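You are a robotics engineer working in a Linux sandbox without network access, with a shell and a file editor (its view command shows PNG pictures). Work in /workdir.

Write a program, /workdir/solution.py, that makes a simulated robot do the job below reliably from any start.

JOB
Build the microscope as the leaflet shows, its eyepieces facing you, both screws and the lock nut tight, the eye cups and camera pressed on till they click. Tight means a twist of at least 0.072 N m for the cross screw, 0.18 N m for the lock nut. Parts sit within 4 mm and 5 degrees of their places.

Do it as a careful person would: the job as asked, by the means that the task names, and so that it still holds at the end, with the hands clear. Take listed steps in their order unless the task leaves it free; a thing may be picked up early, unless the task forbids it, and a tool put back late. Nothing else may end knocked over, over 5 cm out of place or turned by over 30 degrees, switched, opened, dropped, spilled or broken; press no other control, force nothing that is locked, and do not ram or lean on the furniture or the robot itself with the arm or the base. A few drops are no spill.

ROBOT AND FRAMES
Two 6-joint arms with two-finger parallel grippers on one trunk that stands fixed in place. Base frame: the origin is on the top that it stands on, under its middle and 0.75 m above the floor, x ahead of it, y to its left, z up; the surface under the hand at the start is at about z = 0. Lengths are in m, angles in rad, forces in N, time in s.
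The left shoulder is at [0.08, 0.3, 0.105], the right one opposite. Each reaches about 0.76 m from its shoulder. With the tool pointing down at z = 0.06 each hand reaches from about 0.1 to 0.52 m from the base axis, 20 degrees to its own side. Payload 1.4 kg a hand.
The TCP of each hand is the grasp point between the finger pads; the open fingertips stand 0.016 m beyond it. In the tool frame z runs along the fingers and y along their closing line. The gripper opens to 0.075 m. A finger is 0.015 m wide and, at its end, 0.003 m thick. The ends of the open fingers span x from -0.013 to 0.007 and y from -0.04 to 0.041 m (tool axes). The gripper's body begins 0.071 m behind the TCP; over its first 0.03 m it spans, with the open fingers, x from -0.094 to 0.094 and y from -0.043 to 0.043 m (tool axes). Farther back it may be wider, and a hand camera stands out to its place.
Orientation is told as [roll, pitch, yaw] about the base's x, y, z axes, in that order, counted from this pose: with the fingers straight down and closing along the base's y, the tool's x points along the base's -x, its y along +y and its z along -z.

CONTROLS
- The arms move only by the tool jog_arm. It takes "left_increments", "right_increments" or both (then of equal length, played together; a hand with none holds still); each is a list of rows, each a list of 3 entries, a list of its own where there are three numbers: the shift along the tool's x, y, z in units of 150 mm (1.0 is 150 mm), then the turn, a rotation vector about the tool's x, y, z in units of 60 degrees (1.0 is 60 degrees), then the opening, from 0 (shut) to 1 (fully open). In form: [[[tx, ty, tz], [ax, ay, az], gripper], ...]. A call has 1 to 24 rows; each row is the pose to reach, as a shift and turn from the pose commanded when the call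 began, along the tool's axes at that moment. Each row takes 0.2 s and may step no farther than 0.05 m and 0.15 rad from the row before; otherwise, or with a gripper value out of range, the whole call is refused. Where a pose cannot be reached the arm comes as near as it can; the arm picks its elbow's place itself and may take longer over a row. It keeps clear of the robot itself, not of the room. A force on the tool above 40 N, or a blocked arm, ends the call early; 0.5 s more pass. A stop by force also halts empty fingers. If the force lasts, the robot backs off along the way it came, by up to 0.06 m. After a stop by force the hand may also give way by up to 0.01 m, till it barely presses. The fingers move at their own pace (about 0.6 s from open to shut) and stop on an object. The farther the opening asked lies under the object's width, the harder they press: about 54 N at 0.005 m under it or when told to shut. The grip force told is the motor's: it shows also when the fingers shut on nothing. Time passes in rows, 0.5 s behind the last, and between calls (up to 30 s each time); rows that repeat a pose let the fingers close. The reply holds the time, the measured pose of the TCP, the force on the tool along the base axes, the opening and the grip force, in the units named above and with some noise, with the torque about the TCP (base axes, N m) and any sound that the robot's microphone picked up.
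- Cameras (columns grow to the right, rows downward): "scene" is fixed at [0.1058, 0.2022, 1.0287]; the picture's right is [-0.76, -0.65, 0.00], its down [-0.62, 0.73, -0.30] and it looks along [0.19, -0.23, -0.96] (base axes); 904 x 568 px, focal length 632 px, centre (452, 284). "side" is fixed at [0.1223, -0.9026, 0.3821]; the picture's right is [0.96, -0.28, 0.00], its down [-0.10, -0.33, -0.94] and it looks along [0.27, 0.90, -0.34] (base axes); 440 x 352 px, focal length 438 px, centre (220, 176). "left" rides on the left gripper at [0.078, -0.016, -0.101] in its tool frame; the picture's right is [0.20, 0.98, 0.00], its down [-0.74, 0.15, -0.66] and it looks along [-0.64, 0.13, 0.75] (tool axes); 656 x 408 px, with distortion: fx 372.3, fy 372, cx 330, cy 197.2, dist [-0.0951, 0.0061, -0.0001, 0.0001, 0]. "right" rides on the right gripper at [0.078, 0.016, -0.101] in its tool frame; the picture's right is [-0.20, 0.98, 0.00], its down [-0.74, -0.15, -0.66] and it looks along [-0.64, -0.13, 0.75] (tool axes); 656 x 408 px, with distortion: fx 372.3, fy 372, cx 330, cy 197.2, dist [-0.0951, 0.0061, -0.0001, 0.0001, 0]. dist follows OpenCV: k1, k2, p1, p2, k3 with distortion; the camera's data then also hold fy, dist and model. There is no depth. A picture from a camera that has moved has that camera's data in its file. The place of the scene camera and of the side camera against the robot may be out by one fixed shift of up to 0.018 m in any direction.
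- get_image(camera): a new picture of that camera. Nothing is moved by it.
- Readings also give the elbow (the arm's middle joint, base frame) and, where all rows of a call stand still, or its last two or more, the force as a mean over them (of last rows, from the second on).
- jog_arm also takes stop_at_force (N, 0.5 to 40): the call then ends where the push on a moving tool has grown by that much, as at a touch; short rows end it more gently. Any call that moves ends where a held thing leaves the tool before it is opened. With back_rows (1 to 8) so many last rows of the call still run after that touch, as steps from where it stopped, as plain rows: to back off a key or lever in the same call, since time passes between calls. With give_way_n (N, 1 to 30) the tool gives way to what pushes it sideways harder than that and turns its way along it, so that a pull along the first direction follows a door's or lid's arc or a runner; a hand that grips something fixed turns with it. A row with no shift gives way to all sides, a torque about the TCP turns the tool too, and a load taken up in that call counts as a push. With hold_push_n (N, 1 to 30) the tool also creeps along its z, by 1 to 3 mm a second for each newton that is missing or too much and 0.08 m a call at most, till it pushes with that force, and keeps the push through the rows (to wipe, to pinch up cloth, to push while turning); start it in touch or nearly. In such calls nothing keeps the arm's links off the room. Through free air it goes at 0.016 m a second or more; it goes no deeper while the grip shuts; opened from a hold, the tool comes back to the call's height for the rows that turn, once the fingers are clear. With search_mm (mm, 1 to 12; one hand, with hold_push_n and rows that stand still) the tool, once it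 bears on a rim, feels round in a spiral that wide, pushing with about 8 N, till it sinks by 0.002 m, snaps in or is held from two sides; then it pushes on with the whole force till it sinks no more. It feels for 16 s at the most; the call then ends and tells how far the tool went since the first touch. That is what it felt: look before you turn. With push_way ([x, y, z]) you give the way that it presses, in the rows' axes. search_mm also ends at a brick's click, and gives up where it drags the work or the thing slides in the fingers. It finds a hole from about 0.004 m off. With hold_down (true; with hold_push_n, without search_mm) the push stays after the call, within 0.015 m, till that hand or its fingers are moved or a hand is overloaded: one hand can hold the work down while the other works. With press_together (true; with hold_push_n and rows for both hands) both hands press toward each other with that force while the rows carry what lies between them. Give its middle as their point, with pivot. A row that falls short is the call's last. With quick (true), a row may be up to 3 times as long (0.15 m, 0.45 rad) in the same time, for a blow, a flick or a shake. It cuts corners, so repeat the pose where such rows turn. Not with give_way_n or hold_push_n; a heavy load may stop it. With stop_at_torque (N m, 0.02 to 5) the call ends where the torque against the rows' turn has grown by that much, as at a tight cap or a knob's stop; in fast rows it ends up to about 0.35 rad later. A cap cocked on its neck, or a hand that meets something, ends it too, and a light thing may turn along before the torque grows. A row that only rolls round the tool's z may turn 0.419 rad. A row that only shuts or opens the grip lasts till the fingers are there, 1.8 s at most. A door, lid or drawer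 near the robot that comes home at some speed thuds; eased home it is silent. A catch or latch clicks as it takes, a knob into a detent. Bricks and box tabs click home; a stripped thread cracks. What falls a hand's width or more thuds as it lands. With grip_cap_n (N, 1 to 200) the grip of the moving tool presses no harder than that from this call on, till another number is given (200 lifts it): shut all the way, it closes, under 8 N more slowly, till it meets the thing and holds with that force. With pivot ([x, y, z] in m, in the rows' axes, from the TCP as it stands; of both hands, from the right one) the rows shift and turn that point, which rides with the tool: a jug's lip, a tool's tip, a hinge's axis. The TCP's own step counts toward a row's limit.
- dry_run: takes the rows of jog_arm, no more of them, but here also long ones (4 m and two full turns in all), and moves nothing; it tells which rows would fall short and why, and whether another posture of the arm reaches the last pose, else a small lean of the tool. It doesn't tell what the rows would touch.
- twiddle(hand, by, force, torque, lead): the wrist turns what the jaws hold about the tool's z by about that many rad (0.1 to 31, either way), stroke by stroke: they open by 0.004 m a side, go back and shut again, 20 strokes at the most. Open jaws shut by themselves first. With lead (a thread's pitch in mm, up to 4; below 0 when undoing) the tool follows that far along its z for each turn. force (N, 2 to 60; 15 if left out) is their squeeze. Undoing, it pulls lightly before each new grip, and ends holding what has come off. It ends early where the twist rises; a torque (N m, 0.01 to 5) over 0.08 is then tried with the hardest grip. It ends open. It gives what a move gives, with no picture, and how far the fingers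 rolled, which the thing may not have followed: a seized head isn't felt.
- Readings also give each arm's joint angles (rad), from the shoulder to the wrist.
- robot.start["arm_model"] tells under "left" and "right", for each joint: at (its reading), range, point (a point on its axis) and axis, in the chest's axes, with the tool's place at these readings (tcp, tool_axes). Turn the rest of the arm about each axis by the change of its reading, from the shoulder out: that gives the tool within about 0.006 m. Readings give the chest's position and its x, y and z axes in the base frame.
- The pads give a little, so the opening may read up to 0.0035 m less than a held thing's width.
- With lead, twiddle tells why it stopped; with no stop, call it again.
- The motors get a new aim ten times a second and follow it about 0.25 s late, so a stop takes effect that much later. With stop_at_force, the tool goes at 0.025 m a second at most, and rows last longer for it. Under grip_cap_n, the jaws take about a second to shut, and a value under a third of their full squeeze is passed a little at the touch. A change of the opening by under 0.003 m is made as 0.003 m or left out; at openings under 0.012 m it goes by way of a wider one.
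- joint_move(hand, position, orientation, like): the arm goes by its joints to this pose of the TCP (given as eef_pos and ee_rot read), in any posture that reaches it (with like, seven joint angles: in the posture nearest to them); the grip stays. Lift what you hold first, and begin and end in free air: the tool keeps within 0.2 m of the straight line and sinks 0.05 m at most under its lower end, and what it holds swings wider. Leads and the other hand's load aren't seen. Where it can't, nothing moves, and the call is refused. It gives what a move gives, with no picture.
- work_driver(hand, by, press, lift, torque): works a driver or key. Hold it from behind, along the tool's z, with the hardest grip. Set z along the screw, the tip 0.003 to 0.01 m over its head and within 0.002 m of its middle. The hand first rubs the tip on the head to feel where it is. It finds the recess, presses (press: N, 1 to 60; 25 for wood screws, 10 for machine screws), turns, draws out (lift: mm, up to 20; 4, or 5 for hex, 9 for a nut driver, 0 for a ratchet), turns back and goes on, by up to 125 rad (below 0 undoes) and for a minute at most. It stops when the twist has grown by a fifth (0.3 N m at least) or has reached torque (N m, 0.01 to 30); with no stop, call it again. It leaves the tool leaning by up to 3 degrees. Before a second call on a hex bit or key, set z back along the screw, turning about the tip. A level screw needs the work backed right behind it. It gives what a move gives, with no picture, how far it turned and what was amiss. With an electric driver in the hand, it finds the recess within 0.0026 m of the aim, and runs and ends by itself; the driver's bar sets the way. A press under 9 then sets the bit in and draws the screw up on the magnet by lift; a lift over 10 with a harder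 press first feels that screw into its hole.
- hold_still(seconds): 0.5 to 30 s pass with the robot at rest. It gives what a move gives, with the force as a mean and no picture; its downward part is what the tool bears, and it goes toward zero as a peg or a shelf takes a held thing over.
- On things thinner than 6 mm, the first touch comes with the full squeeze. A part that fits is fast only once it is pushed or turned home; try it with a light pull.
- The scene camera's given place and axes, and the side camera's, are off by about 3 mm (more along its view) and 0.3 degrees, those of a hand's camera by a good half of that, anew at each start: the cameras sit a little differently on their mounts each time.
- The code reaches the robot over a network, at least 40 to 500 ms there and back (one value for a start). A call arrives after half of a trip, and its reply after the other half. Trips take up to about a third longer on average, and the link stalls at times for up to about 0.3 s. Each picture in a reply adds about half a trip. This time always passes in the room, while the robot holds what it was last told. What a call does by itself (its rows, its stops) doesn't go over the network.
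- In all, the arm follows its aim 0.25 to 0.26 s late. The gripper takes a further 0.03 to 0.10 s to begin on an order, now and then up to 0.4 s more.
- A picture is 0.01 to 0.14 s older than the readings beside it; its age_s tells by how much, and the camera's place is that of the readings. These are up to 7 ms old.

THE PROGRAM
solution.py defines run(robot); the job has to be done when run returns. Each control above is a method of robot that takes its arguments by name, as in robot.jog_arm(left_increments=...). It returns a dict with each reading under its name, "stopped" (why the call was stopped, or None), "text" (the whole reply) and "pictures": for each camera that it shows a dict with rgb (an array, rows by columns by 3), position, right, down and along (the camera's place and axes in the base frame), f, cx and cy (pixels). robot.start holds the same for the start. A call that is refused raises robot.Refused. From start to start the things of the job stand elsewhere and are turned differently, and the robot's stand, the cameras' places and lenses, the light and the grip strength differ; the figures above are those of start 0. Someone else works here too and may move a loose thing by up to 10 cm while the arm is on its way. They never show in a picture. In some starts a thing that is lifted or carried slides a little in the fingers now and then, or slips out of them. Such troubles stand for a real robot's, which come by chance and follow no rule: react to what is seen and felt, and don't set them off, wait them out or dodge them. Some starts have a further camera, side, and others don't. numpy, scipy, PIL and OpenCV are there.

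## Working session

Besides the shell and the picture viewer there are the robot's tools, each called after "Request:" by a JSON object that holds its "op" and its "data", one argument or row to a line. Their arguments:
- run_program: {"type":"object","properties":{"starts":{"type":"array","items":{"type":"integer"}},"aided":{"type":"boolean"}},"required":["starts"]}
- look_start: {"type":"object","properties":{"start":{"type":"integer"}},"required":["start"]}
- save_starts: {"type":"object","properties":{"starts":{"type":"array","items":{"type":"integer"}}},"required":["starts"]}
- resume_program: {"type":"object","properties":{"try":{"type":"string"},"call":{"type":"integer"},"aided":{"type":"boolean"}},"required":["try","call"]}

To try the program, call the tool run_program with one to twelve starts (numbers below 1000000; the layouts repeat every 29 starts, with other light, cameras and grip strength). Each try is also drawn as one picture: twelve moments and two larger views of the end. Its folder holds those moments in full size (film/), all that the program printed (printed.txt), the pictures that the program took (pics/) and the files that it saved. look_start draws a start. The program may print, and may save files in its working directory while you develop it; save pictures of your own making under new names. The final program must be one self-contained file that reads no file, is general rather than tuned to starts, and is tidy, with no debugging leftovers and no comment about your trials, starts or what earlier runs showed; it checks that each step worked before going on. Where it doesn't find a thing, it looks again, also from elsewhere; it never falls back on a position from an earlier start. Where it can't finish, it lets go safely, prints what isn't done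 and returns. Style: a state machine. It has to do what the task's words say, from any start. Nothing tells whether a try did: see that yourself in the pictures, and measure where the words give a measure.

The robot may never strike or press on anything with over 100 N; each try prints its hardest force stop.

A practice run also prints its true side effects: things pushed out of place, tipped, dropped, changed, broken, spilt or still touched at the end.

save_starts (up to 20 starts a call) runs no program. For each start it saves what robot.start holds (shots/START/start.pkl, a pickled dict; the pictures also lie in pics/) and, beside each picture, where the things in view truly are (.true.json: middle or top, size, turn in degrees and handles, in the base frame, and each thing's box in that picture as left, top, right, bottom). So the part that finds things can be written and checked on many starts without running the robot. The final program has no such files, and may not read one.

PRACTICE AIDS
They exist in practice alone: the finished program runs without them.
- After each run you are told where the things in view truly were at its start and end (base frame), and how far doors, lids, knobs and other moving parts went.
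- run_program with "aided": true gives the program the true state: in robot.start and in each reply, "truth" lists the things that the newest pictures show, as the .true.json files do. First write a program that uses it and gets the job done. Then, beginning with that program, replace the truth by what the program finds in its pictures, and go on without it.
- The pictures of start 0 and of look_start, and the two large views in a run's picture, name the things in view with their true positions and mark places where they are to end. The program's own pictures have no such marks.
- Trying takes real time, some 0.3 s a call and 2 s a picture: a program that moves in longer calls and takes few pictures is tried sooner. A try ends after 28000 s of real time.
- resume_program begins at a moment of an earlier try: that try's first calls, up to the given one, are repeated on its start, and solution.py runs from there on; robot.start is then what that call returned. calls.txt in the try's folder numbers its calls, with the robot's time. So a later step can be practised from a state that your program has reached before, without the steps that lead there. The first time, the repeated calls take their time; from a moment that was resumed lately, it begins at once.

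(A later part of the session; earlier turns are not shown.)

```bash
cd /workdir/src; cat a_geom.py b_shape.py
```

```text
import math

import cv2
import numpy as np

MM = 1e-3
DEG = math.pi / 180


# ---------------------------------------------------------------------------------------------
# Poses are 4 x 4 matrices.

def rotation(v):
    return cv2.Rodrigues(np.array(v, float))[0]


def rotvec(R):
    v = np.array([R[2, 1] - R[1, 2], R[0, 2] - R[2, 0], R[1, 0] - R[0, 1]]) / 2
    sine, cosine = np.linalg.norm(v), (R[0, 0] + R[1, 1] + R[2, 2] - 1) / 2
    if sine < 1e-4 and cosine < 0:
        return cv2.Rodrigues(np.array(R[:3, :3]))[0].ravel()
    return v * math.atan2(sine, cosine) / sine if sine > 1e-12 else v


def pose(p=(0, 0, 0), R=None):
    T = np.eye(4)
    T[:3, 3] = p
    if R is not None:
        T[:3, :3] = R
    return T


def shift(x, y, z):
    return pose((x, y, z))


def mm(x, y, z):
    return pose((x * MM, y * MM, z * MM))


def rx(a):
    c, s = math.cos(a), math.sin(a)
    return np.array([[1, 0, 0, 0], [0, c, -s, 0], [0, s, c, 0], [0, 0, 0, 1]])


def ry(a):
    c, s = math.cos(a), math.sin(a)
    return np.array([[c, 0, s, 0], [0, 1, 0, 0], [-s, 0, c, 0], [0, 0, 0, 1]])


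def rz(a):
    c, s = math.cos(a), math.sin(a)
    return np.array([[c, -s, 0, 0], [s, c, 0, 0], [0, 0, 1, 0], [0, 0, 0, 1]])


def inv(T):
    return pose(-T[:3, :3].T @ T[:3, 3], T[:3, :3].T)


def apply(T, points):
    return np.asarray(points) @ T[:3, :3].T + T[:3, 3]


def moved(T, balls):
    """Rows of x, y, z and radius, carried by a pose."""
    return np.hstack([apply(T, balls[:, :3]), balls[:, 3:]])


def nudge(x):
    """The pose made of a shift x[:3] and a rotation vector x[3:]."""
    return pose(x[:3], rotation(x[3:]))


def twist(T):
    """The inverse of nudge."""
    return np.r_[T[:3, 3], rotvec(T)]


def adjoint(T):
    """Carries small motions from the frame T into the frame that T is given in."""
    R, (x, y, z) = T[:3, :3], T[:3, 3]
    A = np.zeros((6, 6))
    A[:3, :3] = A[3:, 3:] = R
    A[:3, 3:] = np.array([[0, -z, y], [z, 0, -x], [-y, x, 0]]) @ R
    return A


def between(A, B, share):
    return A @ nudge(twist(inv(A) @ B) * share)


def unit(v):
    return v / np.maximum(np.linalg.norm(v, axis=-1, keepdims=True), 1e-12)


def norm(v):
    return float(np.linalg.norm(v))


def wrap(a, period=2 * math.pi):
    return (a + period / 2) % period - period / 2


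def yaw_of(T):
    return math.atan2(T[1, 0] - T[0, 1], T[0, 0] + T[1, 1])


def angle_between(a, b):
    return math.atan2(norm(np.cross(a, b)), float(np.dot(a, b)))


def turn_onto(a, b):
    """The least rotation that takes the direction a to the direction b."""
    return pose(R=rotation(unit(np.cross(a, b)) * angle_between(a, b)))


def about(point, T):
    """The rotation T carried out about a point."""
    return pose(point) @ T @ pose(-np.asarray(point))


def spread(metres, degrees):
    """A covariance of shifts and turns, from one or three deviations for each."""
    return np.diag(np.r_[np.broadcast_to(metres, 3), np.broadcast_to(degrees, 3) * DEG] ** 2)
from a_geom import *
# ---------------------------------------------------------------------------------------------
# Shapes are made of boxes and tubes.

WOOD, WHITE, BLACK, GREY, STEEL, RED, BLUE, YELLOW, LENS, PAPER, PINE = range(11)
ALBEDO = np.array([(160, 120, 75), (195, 195, 180), (48, 46, 45), (85, 87, 88), (140, 135, 125),
                   (160, 40, 30), (30, 70, 140), (210, 175, 50), (30, 55, 80), (185, 180, 165),
                   (175, 140, 80)], float)
CORNERS = np.array([(x, y, z) for x in (-1, 1) for y in (-1, 1) for z in (-1, 1)])
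WALL_SHADE = np.array([0.74, 0.68, 0.62])


class Solid:
    """A box or a tube along z, perhaps with a hole through it. Sizes are given in millimetres."""

    def __init__(self, colour, z, box=None, d=None, hole=None, bore=None, at=(0, 0), frame=None,
                 bevel=0.0, corner=0.0, weight=1.0, ends=(1, -1)):
        self.colour, self.bevel, self.weight, self.ends = colour, bevel * MM, weight, ends
        self.T = (np.eye(4) if frame is None else frame) @ mm(at[0], at[1], (z[0] + z[1]) / 2)
        self.back = inv(self.T)
        self.height = (z[1] - z[0]) * MM / 2
        self.round = box is None
        self.outer = np.array((d, d) if self.round else box) * MM / 2
        hole = (bore, bore) if bore else hole
        self.inner = None if hole is None else np.array(hole) * MM / 2
        self.corner = self.outer[0] if self.round else corner * MM
        self.counts = {}

    def count(self, key, value):
        return self.counts.setdefault(key, int(round(value)))

    def span(self, o, d, half):
        """Where rays enter and leave the endless prism with these half sizes."""
        if self.round:
            a, b = np.maximum(d[:, 0] ** 2 + d[:, 1] ** 2, 1e-12), d[:, :2] @ o[:2]
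            square = b * b - a * (o[:2] @ o[:2] - half[0] ** 2)
            root, met = np.sqrt(np.abs(square)), square > 0
            near, far = (-b - root) / a, (-b + root) / a
        else:
            t0, t1 = (-half - o[:2]) / d[:, :2], (half - o[:2]) / d[:, :2]
            near, far = np.minimum(t0, t1), np.maximum(t0, t1)
            near, far = np.maximum(near[:, 0], near[:, 1]), np.minimum(far[:, 0], far[:, 1])
            met = near < far
        return np.where(met, near, np.inf), np.where(met, far, -np.inf)

    def hit(self, eye, rays):
        """The depth at which rays meet the solid, and the face: 0 an end, 1 or 2 a wall, 5 or 6 inside."""
        o, d = apply(self.back, eye), rays @ self.T[:3, :3] + 1e-12
        enter, leave = self.span(o, d, self.outer)
        z0, z1 = (-self.height - o[2]) / d[:, 2], (self.height - o[2]) / d[:, 2]
        cap = np.minimum(z0, z1)
        t, far = np.maximum(enter, cap), np.minimum(leave, np.maximum(z0, z1))
        face, half = (enter > cap).astype(int), self.outer
        if self.inner is not None:
            enter, leave = self.span(o, d, self.inner)
            inside = (t > enter) & (t < leave)
            t, face = np.where(inside, leave, t), np.where(inside, 5, face)
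            half = np.where(inside[:, None], self.inner, self.outer)
        t = np.where((t < far) & (t > 0), t, np.inf)
        if not self.round:
            p = np.abs(o[:2] + d[:, :2] * np.minimum(t, 9)[:, None])
            if self.corner > 2 * MM:
                over = np.maximum(p - self.outer + self.corner, 0)
                t = np.where((face == 0) & (np.hypot(over[:, 0], over[:, 1]) > self.corner), np.inf, t)
            p = p / half
            face = face + ((face > 0) & (p[:, 1] > p[:, 0]))
        return t, face

    def distance(self, points):
        """The distance from points to the solid; below 0 inside."""
        p = np.abs(apply(self.back, points))
        z = p[:, 2] - self.height
        if self.round:
            r = np.hypot(p[:, 0], p[:, 1])
            side = r - self.corner if self.inner is None else np.maximum(r - self.corner, self.inner[0] - r)
        else:
            x, y = (p[:, :2] - self.outer + self.corner).T
            side = np.hypot(np.maximum(x, 0), np.maximum(y, 0)) + np.minimum(np.maximum(x, y), 0) - self.corner
        return np.hypot(np.maximum(side, 0), np.maximum(z, 0)) + np.minimum(np.maximum(side, z), 0)

    def skin(self, step):
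        """Points over the outer walls and the ends."""
        P = self.rim(self.outer, self.corner, step, "skin")[0]
        zs = np.linspace(-self.height, self.height, int(2 * self.height / step) + 2)
        return apply(self.T, [(*p, z) for p in P for z in zs] + [(0, 0, zs[0]), (0, 0, zs[-1])])

    def rim(self, half, corner, step, key):
        """Points and outward normals round a rounded rectangle."""
        points, normals, core = [], [], half - corner
        for k, n in enumerate(np.array([(1.0, 0), (0, 1), (-1, 0), (0, -1)])):
            t = np.array([-n[1], n[0]])
            length = abs(core @ t)
            m = self.count((key, k % 2), 2 * length / step)
            points += [n * abs(half @ n) + t * length * ((2 * i + 1) / m - 1) for i in range(m)]
            normals += [n] * m
            m = self.count(key, max(1.57 * corner / step, 3) if self.round or corner > 2 * MM else 0)
            for a in (k + (np.arange(m) + 0.5) / max(m, 1)) * math.pi / 2:
                normals.append(np.array([math.cos(a), math.sin(a)]))
                points.append(core * np.sign(n + t) + normals[-1] * corner)
        return np.array(points), np.array(normals)

    def edges(self, step):
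        """Rows of a point, the normals of its two faces and the bevel, along the sharp edges."""
        rims = [(self.outer, self.corner, 1)]
        if self.inner is not None:
            rims.append((self.inner, self.inner[0] if self.round else 0.0, -1))
        rows = []
        for half, corner, sign in rims:
            P, N = self.rim(half, corner, step, sign)
            one = np.ones((len(P), 1))
            for up in self.ends:
                rows.append(np.hstack([P, up * self.height * one, sign * N, 0 * one, 0 * N, up * one,
                                       self.bevel * (sign > 0) * one]))
        if not self.round:
            m = self.count("z", max(2 * self.height / step, 1))
            rows.append([[sx * self.outer[0], sy * self.outer[1], self.height * ((2 * i + 1) / m - 1),
                          sx, 0, 0, 0, sy, 0, max(self.corner, self.bevel)]
                         for sx in (1, -1) for sy in (1, -1) for i in range(m)])
        rows, R = np.vstack(rows), self.T[:3, :3]
        return np.hstack([apply(self.T, rows[:, :3]), rows[:, 3:6] @ R.T, rows[:, 6:9] @ R.T, rows[:, 9:]])

    def limbs(self, eye, step):
        """Points and tangents of the two lines along which a tube's wall turns away from the eye."""
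        o, r, length = apply(self.back, eye), self.corner, max(self.height - self.bevel, 0)
        m = self.count("z", 2 * length / step)
        spread = math.acos(r / max(math.hypot(o[0], o[1]), 1.001 * r))
        a = np.repeat(math.atan2(o[1], o[0]) + np.array([spread, -spread]), m)
        z = np.tile(length * ((2 * np.arange(m) + 1) / max(m, 1) - 1), 2)
        return apply(self.T, np.c_[r * np.cos(a), r * np.sin(a), z]), np.tile(self.T[:3, 2], (2 * m, 1))


class Shape:
    """A rigid body made of solids, with samples every step millimetres along their edges."""

    def __init__(self, solids, step=1.5):
        self.solids, self.step = solids, step * MM
        rows = [solid.edges(self.step) for solid in solids]
        self.owner = np.repeat(np.arange(len(solids)), [len(r) for r in rows])
        self.rows = np.vstack(rows)
        corners = np.vstack([apply(s.T, np.array([*s.outer, s.height]) * CORNERS) for s in solids])
        self.low, self.high = corners.min(0), corners.max(0)
        self.centre = (self.low + self.high) / 2
        self.radius = np.linalg.norm(corners - self.centre, axis=1).max()

    def distance(self, points):
        return np.min([solid.distance(points) for solid in self.solids], 0)

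    def outline(self, eye):
        """Edge points, tangents, owning solids and weights as seen from eye."""
        P, n1, n2, bevel = self.rows[:, :3], self.rows[:, 3:6], self.rows[:, 6:9], self.rows[:, 9:]
        view, tangent = unit(eye - P), np.cross(n1, n2)
        front1, front2 = (n1 * view).sum(1) > 0, (n2 * view).sum(1) > 0
        crease = front1 & front2
        out = unit(np.cross(tangent, view))
        out *= np.sign((out * (n1 + n2)).sum(1))[:, None]
        out[crease] = unit(n1 + n2)[crease]
        weight = (front1 | front2) * np.where(crease, np.where(bevel[:, 0] > 2.5 * MM, 0.0, 0.7), 1.0)
        pieces = [(P + bevel * (out - n1 - n2), tangent, self.owner, weight)]
        for i, solid in enumerate(self.solids):
            if solid.round:
                P, tangent = solid.limbs(eye, self.step)
                pieces.append((P, tangent, np.full(len(P), i), np.ones(len(P))))
        P, tangent, owner, weight = (np.concatenate(x) for x in zip(*pieces))
        return P, tangent, owner, weight * np.array([solid.weight for solid in self.solids])[owner]


def cast(bodies, rays):
    """What camera rays meet first of the (shape, pose in the camera) pairs.

    Gives the depth, and rows of body, solid, face and colour."""
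    depth, what = np.full(len(rays), np.inf), np.tile([-1, -1, 0, WOOD], (len(rays), 1))
    length = np.linalg.norm(rays, axis=1)
    for k, (shape, T) in enumerate(bodies):
        c = apply(T, shape.centre)
        near = np.flatnonzero(c @ c - (rays @ c / length) ** 2 < (shape.radius + MM) ** 2)
        if len(near) == 0:
            continue
        eye, local = inv(T)[:3, 3], rays[near] @ T[:3, :3]
        for i, solid in enumerate(shape.solids):
            t, face = solid.hit(eye, local)
            front = t < depth[near] - 1e-5
            j = near[front]
            depth[j], what[j] = t[front], (k, i, 0, solid.colour)
            what[j, 2] = face[front]
    return depth, what
```

```bash
cd /workdir/src; cat c_parts.py
```

```text
from b_shape import *
# ---------------------------------------------------------------------------------------------
# The kit. Each part stands on its z = 0; its front is toward -y.

UP = np.array([0.0, 0, 1])
DOWN = np.diag([-1.0, 1, -1, 1])
LEANS = (0, 10, 20, 27, 33, 39, 45, 51, 57, 64, 72)


class Grip:
    """The tool's pose in a part's frame, and the width between the pads."""

    def __init__(self, T, width, cost, lean):
        self.T, self.width, self.cost, self.lean = T, width, cost, lean


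def pinch(point, headings, width, cost=0.0, spots=((-1, 6),)):
    """Grips that close on a point of a part. A heading is the way the fingers lean; they close across it.

    A spot is the place (x, z) on the pads, in the tool frame, that meets the point."""
    return [Grip(mm(*point) @ rz(heading * DEG) @ ry(-lean * DEG) @ DOWN @ rz(flip) @ mm(-x, 0, -z), width * MM,
                 cost + 0.01 * z, lean)
            for heading in headings for lean in LEANS for flip in (0, math.pi) for x, z in spots]


class Kind:
    """A kind of thing: its shape, how many turns leave it alike (0: all), its mass and its grips."""

    def __init__(self, name, solids, folds, mass=0.0, grips=(), step=1.5, squeeze=200, rests=(np.eye(4),)):
        self.name, self.shape, self.folds, self.mass = name, Shape(solids, step), folds, mass
        self.grips, self.squeeze, self.rests, self.colour = list(grips), squeeze, rests, solids[0].colour
        self.turns = [rz(2 * math.pi * k / (folds or 24)) for k in range(folds or 24)]
        self.skin = np.vstack([solid.skin(6 * self.shape.step) for solid in solids])
        self.sizes = np.array([0.12 if self.colour in (STEEL, PINE) else 0.55, 2.0]) * self.shape.radius


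def dots(z, d, x, y=0):
    """A pair of dark holes in a face."""
    return [Solid(BLACK, (z - 1, z + 0.05), d=d, at=(s * x, y), weight=3, ends=(1,)) for s in (1, -1)]


def sleeve(colour, height):
    return Solid(colour, (0, height), box=(36, 32), hole=(24.5, 20.5), bevel=0.6)


SIDES, ENDS, ROUND = (90, -90), (0, 180), range(0, 360, 30)
TIPS = ((0, 12), (4, 12.5), (-3, 12.5))
OCULAR = mm(0, -50, 52) @ rx(45 * DEG)

BASE = Kind("base", [
    Solid(WHITE, (2.7, 18), box=(160, 200), corner=10.5, bevel=1.1),
    Solid(WHITE, (18, 21), d=69.5, bore=60.4, at=(0, -30), weight=0.5),
    Solid(WHITE, (18, 21), box=(91, 47), hole=(84.4, 40.3), at=(0, 60), weight=0.5), *dots(18, 4.2, 32, 60),
    *(Solid(GREY, (18, 28.8), d=5, at=(x, -6), bevel=1) for x in (46, -46))], 1, 1.0, step=2.5)
DISC = Kind("stage disc", [Solid(BLACK, (0, 7), d=60, bevel=0.5)], 0, 0.03,
            pinch((0, 0, 5.5), [0], 60, spots=((0, 12.7), (4, 13), (-3, 13))))
CLIP = Kind("stage clip", [
    Solid(STEEL, (0, 17), d=12, bevel=0.4), Solid(BLACK, (16, 17.05), d=4.8, weight=2, ends=(1,)),
    Solid(STEEL, (7.4, 8.2), box=(29, 8.1), at=(19.5, 0), ends=(1,))], 1, 0.01,
    pinch((0, 0, 11), ENDS, 12, spots=((0, 9),)) + pinch((0, 0, 14), ROUND, 12, 0.3, TIPS[:1]), step=1)
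COLUMN = Kind("column", [
    Solid(STEEL, (0, 6), box=(84, 40), bevel=0.3, ends=(1,)), Solid(STEEL, (6, 165.5), box=(24, 20), bevel=0.4),
    Solid(STEEL, (165.5, 177.5), d=7.5), *dots(6, 5.2, 32)], 2, 0.4,
    [g for z, cost in ((150, 0), (120, 0), (90, 0.1), (60, 0.4))
     for g in pinch((0, 0, z), [0], 20, cost) + pinch((0, 0, z), [90], 24, cost)], step=2)
SCREW = Kind("screw", [Solid(STEEL, (0, 14.3), d=5, bevel=0.6), Solid(STEEL, (14.3, 18), d=8.2, bevel=0.8)], 0, 0.004,
             pinch((0, 0, 16), [0], 8.2, spots=((0, 13.5), (4, 13.5), (-3, 13.5))),
             step=0.8, rests=[mm(0, 0, 2.5) @ ry(83.5 * DEG)])
LONG = Kind("long spacer", [sleeve(BLACK, 70)], 2, 0.06,
            [g for z in (58, 45) for g in pinch((0, 0, z), [0], 32) + pinch((0, 0, z), [90], 36)])
LAMP = Kind("ring lamp", [
    sleeve(GREY, 20), Solid(GREY, (0, 13.5), box=(22, 32), at=(0, -31.5), bevel=0.5),
    Solid(GREY, (0, 16), d=90, bore=56, at=(0, -90), bevel=0.5),
    Solid(YELLOW, (15, 16.1), d=78, bore=68, at=(0, -90), weight=0.6)], 1, 0.15,
    pinch((0, -31, 8), SIDES, 22, spots=((-1, 10), (-3, 10))) + pinch((0, -6, 11), SIDES, 36, 0.3), step=2)
SHORT = Kind("short spacer", [sleeve(RED, 20)], 2, 0.02,
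             pinch((0, 0, 13), [0], 32, spots=((-1, 9),)) + pinch((0, 0, 13), [90], 36, spots=((-1, 9),)))
FOCUS = Kind("focus arm", [
    sleeve(WHITE, 50), Solid(WHITE, (0, 46), box=(38, 39), at=(0, -36.7), bevel=3),
    Solid(WHITE, (0, 15.8), d=64, bore=51, at=(0, -90), bevel=0.5),
    *(Solid(BLACK, (18.8, 33), d=32.4, frame=mm(0, -36.8, 24.3) @ ry(a * DEG), bevel=1) for a in SIDES)], 1, 0.25,
    pinch((0, -37, 27), SIDES, 66, spots=((-1, 4),)) + pinch((0, -2, 38), SIDES, 36, 0.2))
NUT = Kind("lock nut", [Solid(BLACK, (0, 16), d=32.3, bevel=1)], 0, 0.02, pinch((0, 0, 9), [0], 32, spots=((0, 11),)))
BARREL = Kind("zoom barrel", [
    Solid(BLACK, (0, 43.7), d=49.3, bevel=1), Solid(WHITE, (43.7, 56), d=58.3, bevel=0.5),
    Solid(BLACK, (56, 74.2), d=58.6, bevel=0.3), Solid(WHITE, (74.2, 91.5), d=58.3, bevel=2),
    Solid(STEEL, (91.5, 101.8), d=35.8, bevel=1), Solid(LENS, (101, 101.9), d=23.7, ends=(1,))], 0, 0.3,
    pinch((0, 0, 78), [0], 58))
HEAD = Kind("binocular head", [
    Solid(WHITE, (0, 37.8), box=(56.5, 52.5), bevel=2), Solid(STEEL, (37.8, 47.7), d=20, at=(0, 8), bevel=1),
    Solid(WHITE, (-48, -28), box=(92, 27), frame=OCULAR, bevel=2),
    *(Solid(BLACK, (-28, 0), d=28.2, bore=23.6, at=(x, 0), frame=OCULAR, bevel=0.3) for x in (31, -31))], 1, 0.25,
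    pinch((0, 12, 27), SIDES, 56) + pinch((0, 8, 43.5), ROUND, 20, 0.5, TIPS[:1]))
EYEPIECE = Kind("eyepiece", [
    Solid(STEEL, (0, 20), d=23, bevel=0.6), Solid(BLACK, (20, 44.3), d=27.6, bevel=1.2),
    Solid(YELLOW, (25.2, 27.8), d=27.9, weight=0.5), Solid(LENS, (43, 44.5), d=18, ends=(1,))], 0, 0.03,
    pinch((0, 0, 34), [0], 27.6))
CUP = Kind("eye cup", [Solid(BLUE, (0, 16), d=34, bore=27.7, bevel=1), Solid(BLUE, (10, 12), d=28.6, bore=19.6)], 0, 0.01,
           pinch((0, 0, 9), [0], 34, spots=((0, 10),)))
TUBE = Kind("camera tube", [Solid(STEEL, (0, 33.7), d=30, bevel=1), Solid(BLACK, (33.7, 41), d=21.6, bevel=1)], 0, 0.04,
            pinch((0, 0, 23), [0], 30))
CAMERA = Kind("camera", [
    Solid(BLUE, (0, 8), d=32), Solid(BLUE, (8, 44.5), box=(40.6, 40.6), bevel=2),
    Solid(BLACK, (43, 44.6), box=(15.8, 5.7), weight=2, ends=(1,))], 2, 0.05, pinch((0, 0, 30), (0, 90), 40))

BLOCK = Kind("wooden block", [Solid(PINE, (0, 11.3), box=(64, 24), bevel=0.4), *dots(11.3, 4.9, 18)], 2)
LEAFLET = Kind("leaflet", [Solid(PAPER, (0, 297), box=(2, 420), frame=ry(30 * DEG)),
                           Solid(PAPER, (0, 1.5), box=(150, 420), at=(80, 0), weight=0)], 1, step=6)
STAND = Shape([Solid(BLACK, (0, 40), d=120), Solid(BLACK, (0, 900), d=50)], 50)
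ARM_FOOT = Shape([Solid(BLACK, (0, 22), box=(80, 204)), Solid(BLACK, (0, 150), d=110)], 50)


class Step:
    """A part's place on another one, how deep it goes into or over it, and how far short the hand may let go."""

    def __init__(self, name, kind, carrier, seat, depth, finish="set", short=0.0):
        self.name, self.kind, self.carrier, self.seat = name, kind, carrier, seat
        self.depth, self.finish, self.short = depth * MM, finish, short * MM


SWING = math.atan2(24, 46)
STEPS = [
    Step("stage disc", DISC, "base", mm(0, -30, 18), 3, short=1.5),
    Step("left clip", CLIP, "base", mm(-46, -6, 18) @ rz(-SWING), 11),
    Step("right clip", CLIP, "base", mm(46, -6, 18) @ rz(math.pi + SWING), 11),
    Step("column", COLUMN, "base", mm(0, 60, 18), 3),
    Step("left screw", SCREW, "base", mm(-32, 60, 9.7), 14.3, "screw", 8.3),
    Step("right screw", SCREW, "base", mm(32, 60, 9.7), 14.3, "screw", 8.3),
    Step("long spacer", LONG, "column", mm(0, 0, 6), 159.5),
    Step("ring lamp", LAMP, "column", mm(0, 0, 76), 89.5),
    Step("short spacer", SHORT, "column", mm(0, 0, 96), 69.5),
    Step("focus arm", FOCUS, "column", mm(0, 0, 116), 49.5),
    Step("lock nut", NUT, "column", mm(0, 0, 166), 11.5, "screw", 11),
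    Step("zoom barrel", BARREL, "focus arm", mm(0, -90, -28), 44),
    Step("binocular head", HEAD, "focus arm", mm(0, -90, 63.7), 10),
    Step("left eyepiece", EYEPIECE, "binocular head", OCULAR @ mm(-31, 0, -20), 20),
    Step("right eyepiece", EYEPIECE, "binocular head", OCULAR @ mm(31, 0, -20), 20),
    Step("left eye cup", CUP, "binocular head", OCULAR @ mm(-31, 0, 16), 8, "click"),
    Step("right eye cup", CUP, "binocular head", OCULAR @ mm(31, 0, 16), 8, "click"),
    Step("camera tube", TUBE, "binocular head", mm(0, 8, 37.8), 10),
    Step("camera", CAMERA, "binocular head", mm(0, 8, 71.5), 7.5, "click"),
]
```

```bash
cd /workdir/src; cat d_picture.py e_kin.py
```

```text
from c_parts import *
# ---------------------------------------------------------------------------------------------
# Pictures, and how a shape's edges are matched to them.


def camera_pose(data):
    u, _, v = np.linalg.svd(np.array([data["right"], data["down"], data["along"]], float).T)
    return pose(data["position"], u @ v)


class Picture:
    def __init__(self, data):
        self.rgb = np.asarray(data["rgb"])
        self.f = np.array([data["f"], data.get("fy", data["f"])], float)
        self.c = np.array([data["cx"], data["cy"]], float) - 0.5
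        self.k = np.zeros(2) if data.get("dist") is None else np.array(data["dist"][:2], float)
        self.image = cv2.GaussianBlur(self.rgb.astype(np.float32), (0, 0), 0.7)
        self.free = np.zeros(self.rgb.shape[:2], np.uint8)
        self.free[2:-2, 2:-2] = 1
        self.slopes = {}

    def project(self, P):
        x = P[..., :2] / np.maximum(P[..., 2:], 1e-3)
        r = np.minimum((x * x).sum(-1, keepdims=True), 2.5)
        return x * (1 + self.k[0] * r + self.k[1] * r * r) * self.f + self.c

    def rays(self, uv):
        x = bent = (np.asarray(uv, float) - self.c) / self.f
        for _ in range(5 if self.k.any() else 0):
            r = (x * x).sum(-1, keepdims=True)
            x = bent / (1 + self.k[0] * r + self.k[1] * r * r)
        return np.concatenate([x, np.ones_like(x[..., :1])], -1)

    def sample(self, image, uv, how=cv2.INTER_LINEAR):
        uv = np.asarray(uv, np.float32)
        if uv.ndim == 2:
            pieces = [self.sample(image, uv[None, k:k + 30000], how)[0] for k in range(0, len(uv), 30000)]
            return np.concatenate(pieces) if pieces else image[0, :0]
        return cv2.remap(image, uv[..., 0], uv[..., 1], how)

    def shows(self, uv):
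        return self.sample(self.free, uv, cv2.INTER_NEAREST) > 0

    def cover(self, points, margin, mask):
        """Clears the hull of these points (camera frame) in a mask."""
        points = points[points[:, 2] > 0.01]
        if len(points) > 2:
            hull = cv2.convexHull(np.round(self.project(points)).clip(-9999, 9999).astype(np.int32))
            cv2.fillConvexPoly(mask, hull, 0)
            cv2.polylines(mask, [hull], True, 0, 2 * margin)

    def cover_balls(self, balls):
        balls = balls[(balls[:, 2] > 0.03) & (np.hypot(balls[:, 0], balls[:, 1]) < 1.5 * balls[:, 2])]
        for uv, (_, _, z, radius) in zip(self.project(balls[:, :3]), balls):
            cv2.circle(self.free, (int(uv[0]), int(uv[1])), int((radius + 7 * MM) * self.f[0] / z + 1), 0, -1)

    def may_show(self, centre, radius):
        reach = (self.c + 40) / self.f * 1.12 * centre[2] + 1.5 * radius
        return centre[2] > 0 and bool((np.abs(centre[:2]) < reach).all())

    def gradients(self, scale):
        if scale not in self.slopes:
            image = cv2.GaussianBlur(self.image, (0, 0), 0.6 * scale)
            gain = self.free[..., None] * (1 + scale / 3) / 8 / (image.mean(-1, keepdims=True) + 40)
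            self.slopes[scale] = [cv2.Sobel(image, -1, *d) * gain.astype(np.float32) for d in ((1, 0), (0, 1))]
        return self.slopes[scale]


class Edges:
    """The samples of one body's edges that a picture should show."""

    def __init__(self, picture, bodies, k):
        shape, T = bodies[k]
        P, tangent, owner, weight = shape.outline(inv(T)[:3, 3])
        seen = apply(T, P)
        uv = picture.project(seen)
        along = (picture.project(seen + 1e-4 * tangent @ T[:3, :3].T) - uv) / 1e-4
        weight = weight * np.minimum(np.linalg.norm(along, axis=1) * shape.step / 3, 1.0)
        j = np.flatnonzero((weight > 0) & (seen[:, 2] > 0.02) & picture.shows(uv))
        normal = unit(along[j])[:, ::-1] * [1, -1]
        depth, what = cast(bodies, picture.rays(np.vstack([uv[j] - normal, uv[j] + normal])))
        depth, what, z = np.minimum(depth, 9).reshape(2, -1), what.reshape(2, -1, 4), seen[j, 2]
        slack = 3 * MM + 5 * z / picture.f[0]
        own = (what[..., 0] == k) & (what[..., 1] == owner[j]) & (np.abs(depth - z) < slack)
        alike = (what[0][:, [0, 2, 3]] == what[1][:, [0, 2, 3]]).all(1) & (np.abs(depth[0] - depth[1]) < slack)
        keep = own.any(0) & (depth.min(0) > z - slack) & ~alike
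        self.index = j[keep]
        self.P, self.uv, self.normal = P[self.index], uv[self.index], normal[keep]
        colour = what[:, keep, 3]
        look = ALBEDO[colour] * np.where(what[:, keep, 2:3] > 0, WALL_SHADE, 1.0)
        self.signed = (np.linalg.norm(look[1] - look[0], axis=1) > 45) & (colour != STEEL).all(0)
        self.step = unit(look[1] - look[0])
        self.plain = np.where(colour[0] != colour[1], 1.0, np.where(self.signed, 0.5, 0.25))
        self.weight = weight[self.index] * np.where(self.signed | (colour[0] != colour[1]), 1.0, 0.4)

    def follow(self, picture, T):
        self.uv = picture.project(apply(T, self.P))

    def strength(self, slope, rows=slice(None)):
        """How well colour slopes (samples, places, 3) across the samples suit the edges expected."""
        size = np.sqrt((slope * slope).sum(-1))
        agree = (slope * self.step[rows, None]).sum(-1) / (size + 1e-6)
        return size * np.where(self.signed[rows, None], np.clip(0.6 + 0.8 * agree, 0.15, 1.0), 1.0)

    def match(self, picture, reach):
        """Offsets in pixels, along the normals, to the likeliest edges, and the trust in each."""
        half = int(4 * reach + 4)
        u = np.arange(-half, half + 1) * 0.5
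        line = self.uv[:, None] + u[None, :, None] * self.normal[:, None]
        aside = self.normal[:, None, ::-1] * [1, -1]
        profile = sum(picture.sample(picture.image, line + k * aside) for k in (-1, 0, 1)) / 3
        slope = self.strength(profile[:, 2:] - profile[:, :-2])
        peak = (slope[:, 1:-1] >= slope[:, :-2]) & (slope[:, 1:-1] > slope[:, 2:]) & picture.shows(line[:, 2:-2])
        contrast = slope[:, 1:-1] / (profile[:, 2:-2].mean(-1) + 40)
        k = np.argmax(peak * contrast / (contrast + 0.12) * np.exp(-0.5 * (u[2:-2] / reach) ** 2), 1)
        i = np.arange(len(k))
        a, b, c = slope[i, k], slope[i, k + 1], slope[i, k + 2]
        offset = u[k + 2] + 0.5 * np.clip((a - c) / (2 * (a - 2 * b + c) - 1e-9), -1, 1)
        return offset, peak[i, k] * contrast[i, k] ** 2 / (contrast[i, k] ** 2 + 0.06 ** 2)

    def scores(self, picture, shifts, scale, most=160):
        """How well the samples lie on edges under each of these shifts in the picture."""
        total = np.cumsum(self.weight)
        rows = np.unique(np.searchsorted(total, (np.arange(most) + 0.5) / most * total[-1]))
        at, n = self.uv[rows, None] + shifts, self.normal[rows, None]
        gx, gy = (picture.sample(g, at) for g in picture.gradients(scale))
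        across = self.strength(gx * n[..., :1] + gy * n[..., 1:], rows)
        across = np.maximum(across - np.linalg.norm(gx * n[..., 1:] - gy * n[..., :1], axis=-1), 0)
        return (across / (across + 0.08)).mean(0)

    def jacobian(self, picture, T):
        """How the samples move along their normals as the body shifts and turns in its own axes."""
        seen = apply(T, self.P)
        g = np.stack([((picture.project(seen + d) - self.uv) * self.normal).sum(1) for d in np.eye(3) * 1e-5], 1)
        g = g @ T[:3, :3] / 1e-5
        return np.hstack([g, np.cross(self.P, g)])


class Fit:
    """A body's pose in a camera, fitted to a picture's edges under a prior covariance."""

    def __init__(self, picture, bodies, prior):
        self.picture, self.bodies, self.prior = picture, bodies, prior
        self.shape, self.guess = bodies[0]
        self.quality, self.misfit, self.x = 0.0, 0.0, np.zeros(6)
        self.edges = Edges(picture, bodies, 0)
        self.amount = self.edges.weight.sum()

    def solve(self):
        results = [self.refine(x, reach) for x, reach in self.candidates()]
        self.quality, self.misfit, self.x, self.H, self.b = max(results, key=lambda r: r[0] - 0.004 * r[1])
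        self.T = self.guess @ nudge(self.x)
        return self

    def candidates(self):
        """Searches the prior for starting points: by shifts in the picture and by its widest other mode."""
        edges, picture, prior = self.edges, self.picture, self.prior
        J = edges.jacobian(picture, self.guess)
        bend = (J.T * edges.weight) @ J / self.amount
        if np.trace(bend @ prior) < 1.0:
            return [(self.x, 2.0)]
        middle = edges.P.mean(0)
        moved = np.array([apply(self.guess @ nudge(d), middle) for d in np.eye(7, 6) * 1e-5])
        A = (picture.project(moved[:6]) - picture.project(moved[6])).T / 1e-5
        S = A @ prior @ A.T + 0.25 * np.eye(2)
        K = prior @ A.T @ np.linalg.inv(S)
        root = np.linalg.cholesky(prior - K @ A @ prior + 1e-12 * np.eye(6))
        size, modes = np.linalg.eigh(root.T @ bend @ root)
        width = np.minimum(3.5 * np.sqrt(np.diag(S)), 70)
        scale = 1 if width.max() < 14 else 2 if width.max() < 36 else 3
        shifts = np.stack(np.meshgrid(*(np.arange(-(w // scale), w // scale + 1) * scale for w in width)), -1)
        shifts = shifts.reshape(-1, 2)
        cost = (shifts @ np.linalg.inv(S) * shifts).sum(1)
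        shifts, cost = shifts[cost < 14], cost[cost < 14]
        count = min(int(3 * math.sqrt(size[-1]) / (1.2 * scale)), 5)
        found = []
        for amount in np.arange(-count, count + 1) * 3 / (count + 0.5):
            x = root @ modes[:, -1] * amount
            edges.follow(picture, self.guess @ nudge(x))
            score = edges.scores(picture, shifts, scale) - 0.003 * (cost + amount ** 2)
            found.append((score.max(), x + K @ shifts[score.argmax()]))
        found.sort(key=lambda f: -f[0])
        return [(x, 1.5 + scale + min(math.sqrt(size[-2]), 3)) for _, x in found[:2]]

    def refine(self, x, reach):
        picture, firmness = self.picture, np.linalg.inv(self.prior + 1e-12 * np.eye(6))
        for i, r in enumerate(np.geomspace(reach, 1.1, 3 if reach <= 2 else 5)):
            T = self.guess @ nudge(x)
            edges = self.edges if reach <= 2 else Edges(picture, [(self.shape, T)] + self.bodies[1:], 0) if i % 3 == 0 else edges
            if edges.weight.sum() < 0.3 * self.amount:
                return 0.0, 0.0, x, np.zeros((6, 6)), np.zeros(6)
            edges.follow(picture, T)
            offset, trust = edges.match(picture, r)
            J, step = edges.jacobian(picture, T), np.zeros(6)
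            for _ in range(3):
                weight = trust * edges.weight * 2.5 / r ** 2 / (1 + (2 * (offset - J @ step) / r) ** 2) ** 2
                H, b = (J.T * weight) @ J, (J.T * weight) @ (offset + J @ x)
                step = np.linalg.solve(H + firmness, b) - x
            x = x + step
        hits, counts = trust * (np.abs(offset - J @ step) < 1.1), edges.weight * edges.plain
        return hits @ counts / counts.sum(), x @ firmness @ x, x, H, b

    def information(self):
        """The fit as a measurement, no finer than the models and the lens are."""
        centre = self.shape.centre
        error = 0.1 * MM + 0.12 * norm(apply(self.T, centre)) / self.picture.f[0]
        A = adjoint(pose(centre))
        damping = np.linalg.inv(np.eye(6) + self.H @ A @ spread(error, error / self.shape.radius / DEG) @ A.T)
        return damping @ self.H, damping @ self.b
from d_picture import *
# ---------------------------------------------------------------------------------------------
# The arms' kinematics. Joints: azimuth, shoulder, elbow, wrist pitch, wrist yaw, roll.

HANDS = ("right", "left")
OTHER = {"right": "left", "left": "right"}
ROOT = {"right": np.array([0.06, -0.3, 0.105]), "left": np.array([0.06, 0.3, 0.105])}
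UPPER_ARM, FOREARM, WRIST, HAND, HAND_OFFSET, SHOULDER_OFFSET = 0.264, 0.2522, 0.0739, 0.1666, 0.044, 0.02
ELBOW_BEND = 0.2402
JOINT_LOW = np.array([-2.3, -1.0, 0.45, -1.5359, -1.5359, -2.0595])
JOINT_HIGH = np.array([2.3, 2.0595, 2.75, 1.5359, 1.5359, 2.0595])
MOUNT = {"right": nudge([0.0777, 0.0161, -0.101, -0.5147, -0.633, 1.690])}
MOUNT["left"] = np.diag([1, -1, 1, 1]) @ MOUNT["right"] @ np.diag([-1, 1, 1, 1])


def links(hand, q):
    """The frames of the turret, upper arm, forearm, wrist link, hand and tool."""
    turret = pose(ROOT[hand]) @ rz(q[0])
    upper = turret @ shift(SHOULDER_OFFSET, 0, 0) @ ry(q[1])
    fore = upper @ shift(0, 0, UPPER_ARM) @ ry(q[2] - ELBOW_BEND)
    wrist = fore @ shift(0, 0, FOREARM) @ ry(q[3] + ELBOW_BEND)
    palm = wrist @ shift(0, 0, WRIST) @ rx(-q[4])
    return turret, upper, fore, wrist, palm, palm @ rz(q[5]) @ shift(HAND_OFFSET, 0, HAND)


def forward(hand, q):
    return links(hand, q)[5]


def joint_motions(hand, q):
    """The tool's small motion, in its own axes, for a turn of each joint."""
    frames = links(hand, q)
    back = inv(frames[5])
    axes = ((0, 5, 1), (1, 4, 1), (2, 4, 1), (3, 4, 1), (4, 3, -1), (4, 5, 1))
    return np.stack([sign * adjoint(back @ frames[link])[:, axis] for link, axis, sign in axes], 1)


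def wrist_place(hand, T):
    return T[:3, 3] - HAND * T[:3, 2] - HAND_OFFSET * T[:3, 0] - ROOT[hand]


def wrist_azimuth(hand, T):
    return math.atan2(*wrist_place(hand, T)[1::-1])


def inverse(hand, T):
    """The joint angles for a tool pose, or None where it is too far."""
    x, y, z = wrist_place(hand, T)
    azimuth = math.atan2(y, x)
    local = rz(-azimuth) @ T
    yaw = math.asin(max(-1.0, min(1.0, local[1, 2])))
    pitch = wrap(math.atan2(local[0, 2], local[2, 2]) - 2.5) + 2.5
    r, h = math.hypot(x, y) - SHOULDER_OFFSET - WRIST * math.sin(pitch), z - WRIST * math.cos(pitch)
    cosine = (r * r + h * h - UPPER_ARM ** 2 - FOREARM ** 2) / (2 * UPPER_ARM * FOREARM)
    if abs(cosine) > 1:
        return None
    bend = math.acos(cosine)
    shoulder = math.atan2(r, h) - math.atan2(FOREARM * math.sin(bend), UPPER_ARM + FOREARM * cosine)
    rolled = rx(yaw) @ ry(-pitch) @ local
    elbow = bend + ELBOW_BEND
    return np.array([azimuth, shoulder, elbow, pitch - shoulder - elbow, yaw, math.atan2(rolled[1, 0], rolled[0, 0])])


def joint_room(q):
    """How far the joints are from their nearest limit."""
    return -1.0 if q is None else float(min((q - JOINT_LOW).min(), (JOINT_HIGH - q).min()))


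def told_pose(reply, hand):
    roll, pitch, yaw = reply[hand + "_ee_rot"]
    return pose(reply[hand + "_eef_pos"]) @ rz(yaw) @ ry(pitch) @ rx(roll) @ DOWN


def finger_hulls(hand, opening):
    """Convex pieces of the gripper that the hand's camera sees, in the tool frame."""
    tip = [(7.5, 0, 16), (7.5, 2.5, 16), (-6, 0, 17), (-6, 2.5, 17), (7.5, 6.3, -10), (7.5, 0.5, -10), (-24, 0, -10)]
    blade = [(7.5, 6.3, -10), (7.5, 0.5, -10), (-24, 0, -10), (-60, 0, -52), (7, 3, -52), (6.5, 24, -49),
             (6, 24.2, -59), (6, 24, -75), (6, 3, -75), (-60, 0, -75)]
    rack = [(x, y, z) for x in (6.5, -8) for y in (24, -35) for z in (-59.5, -80)]
    rail = [(x, y, z) for x in (3, -45) for y in (-52, 52) for z in (-67, -85)]
    side = -1 if hand == "right" else 1
    pieces = [(np.array(piece) * MM + [0, opening / 2, 0]) * [1, s, 1] for piece in (tip, blade) for s in (1, -1)]
    return pieces + [(np.array(rack) * MM + [0, opening / 2, 0]) * [1, side, 1], np.array(rail) * MM]


def grid(xs, ys, zs):
    return np.stack(np.meshgrid(xs, ys, zs), -1).reshape(-1, 3)


def finger_points():
    """Points over the finger on the side of +y, its inner face at y = 0."""
    points = []
    for z in (16, 12, 7, 1, -6, -14, -23, -32, -41, -50, -59):
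        back, thick = np.interp(-z, (-16, 10, 35, 58), (-6, -19, -38, -94)), np.interp(-z, (-16, 10, 50), (3, 6.5, 24))
        xs = np.linspace(7, back, max(int((7 - back) / (5 if z > -10 else 9)), 2) + 1)
        points += [(x, 0, z) for x in xs] + [(x, thick, z) for x in xs]
    return np.array(points) * MM


def hand_balls(hand, opening):
    """Rows of x, y, z and radius for the two fingers, then for the rest of the hand, in the tool frame."""
    finger = np.c_[FINGER + (0, opening / 2, 0), np.maximum(-FINGER[:, 2], 0) * 0.03]
    return np.vstack([finger, finger * (1, -1, 1, 1), PALM[hand]])


def palm_balls(hand):
    """Rows of x, y, z and radius that cover the gripper's body and its camera, in the tool frame."""
    side = 1 if hand == "right" else -1
    rail = [(*p, 10) for p in grid(np.linspace(-84, -3, 7), np.linspace(-43, 43, 7), (-69, -80))]
    motor = [(-44, 0, z, 36) for z in (-105, -130, -155)]
    camera = [(x, 16 * side, z, r) for x, z, r in ((78, -101, 17), (85, -109, 17), (58, -110, 11), (42, -112, 11), (26, -112, 11), (10, -112, 11))]
    return np.array(rail + motor + camera) * MM


def arm_balls(frames):
    """Rows of x, y, z and radius that cover the upper arm, the forearm and the wrist."""
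    _, upper, fore, wrist, palm, _ = frames
    places = np.array([T[:3, 3] for T in (upper, fore, wrist, palm)])
    return np.c_[np.vstack([ARM_SHARES @ places, apply(palm, (-0.065, 0, 0))]), ARM_RADII]


FINGER = finger_points()
PALM = {hand: palm_balls(hand) for hand in HANDS}
ARM_SHARES = np.array([np.roll((1 - s, s, 0, 0), k) for k, n in enumerate((5, 6, 2)) for s in np.arange(1, n + 1) / n])
ARM_RADII = np.array([0.055] * 11 + [0.045] * 3)
```

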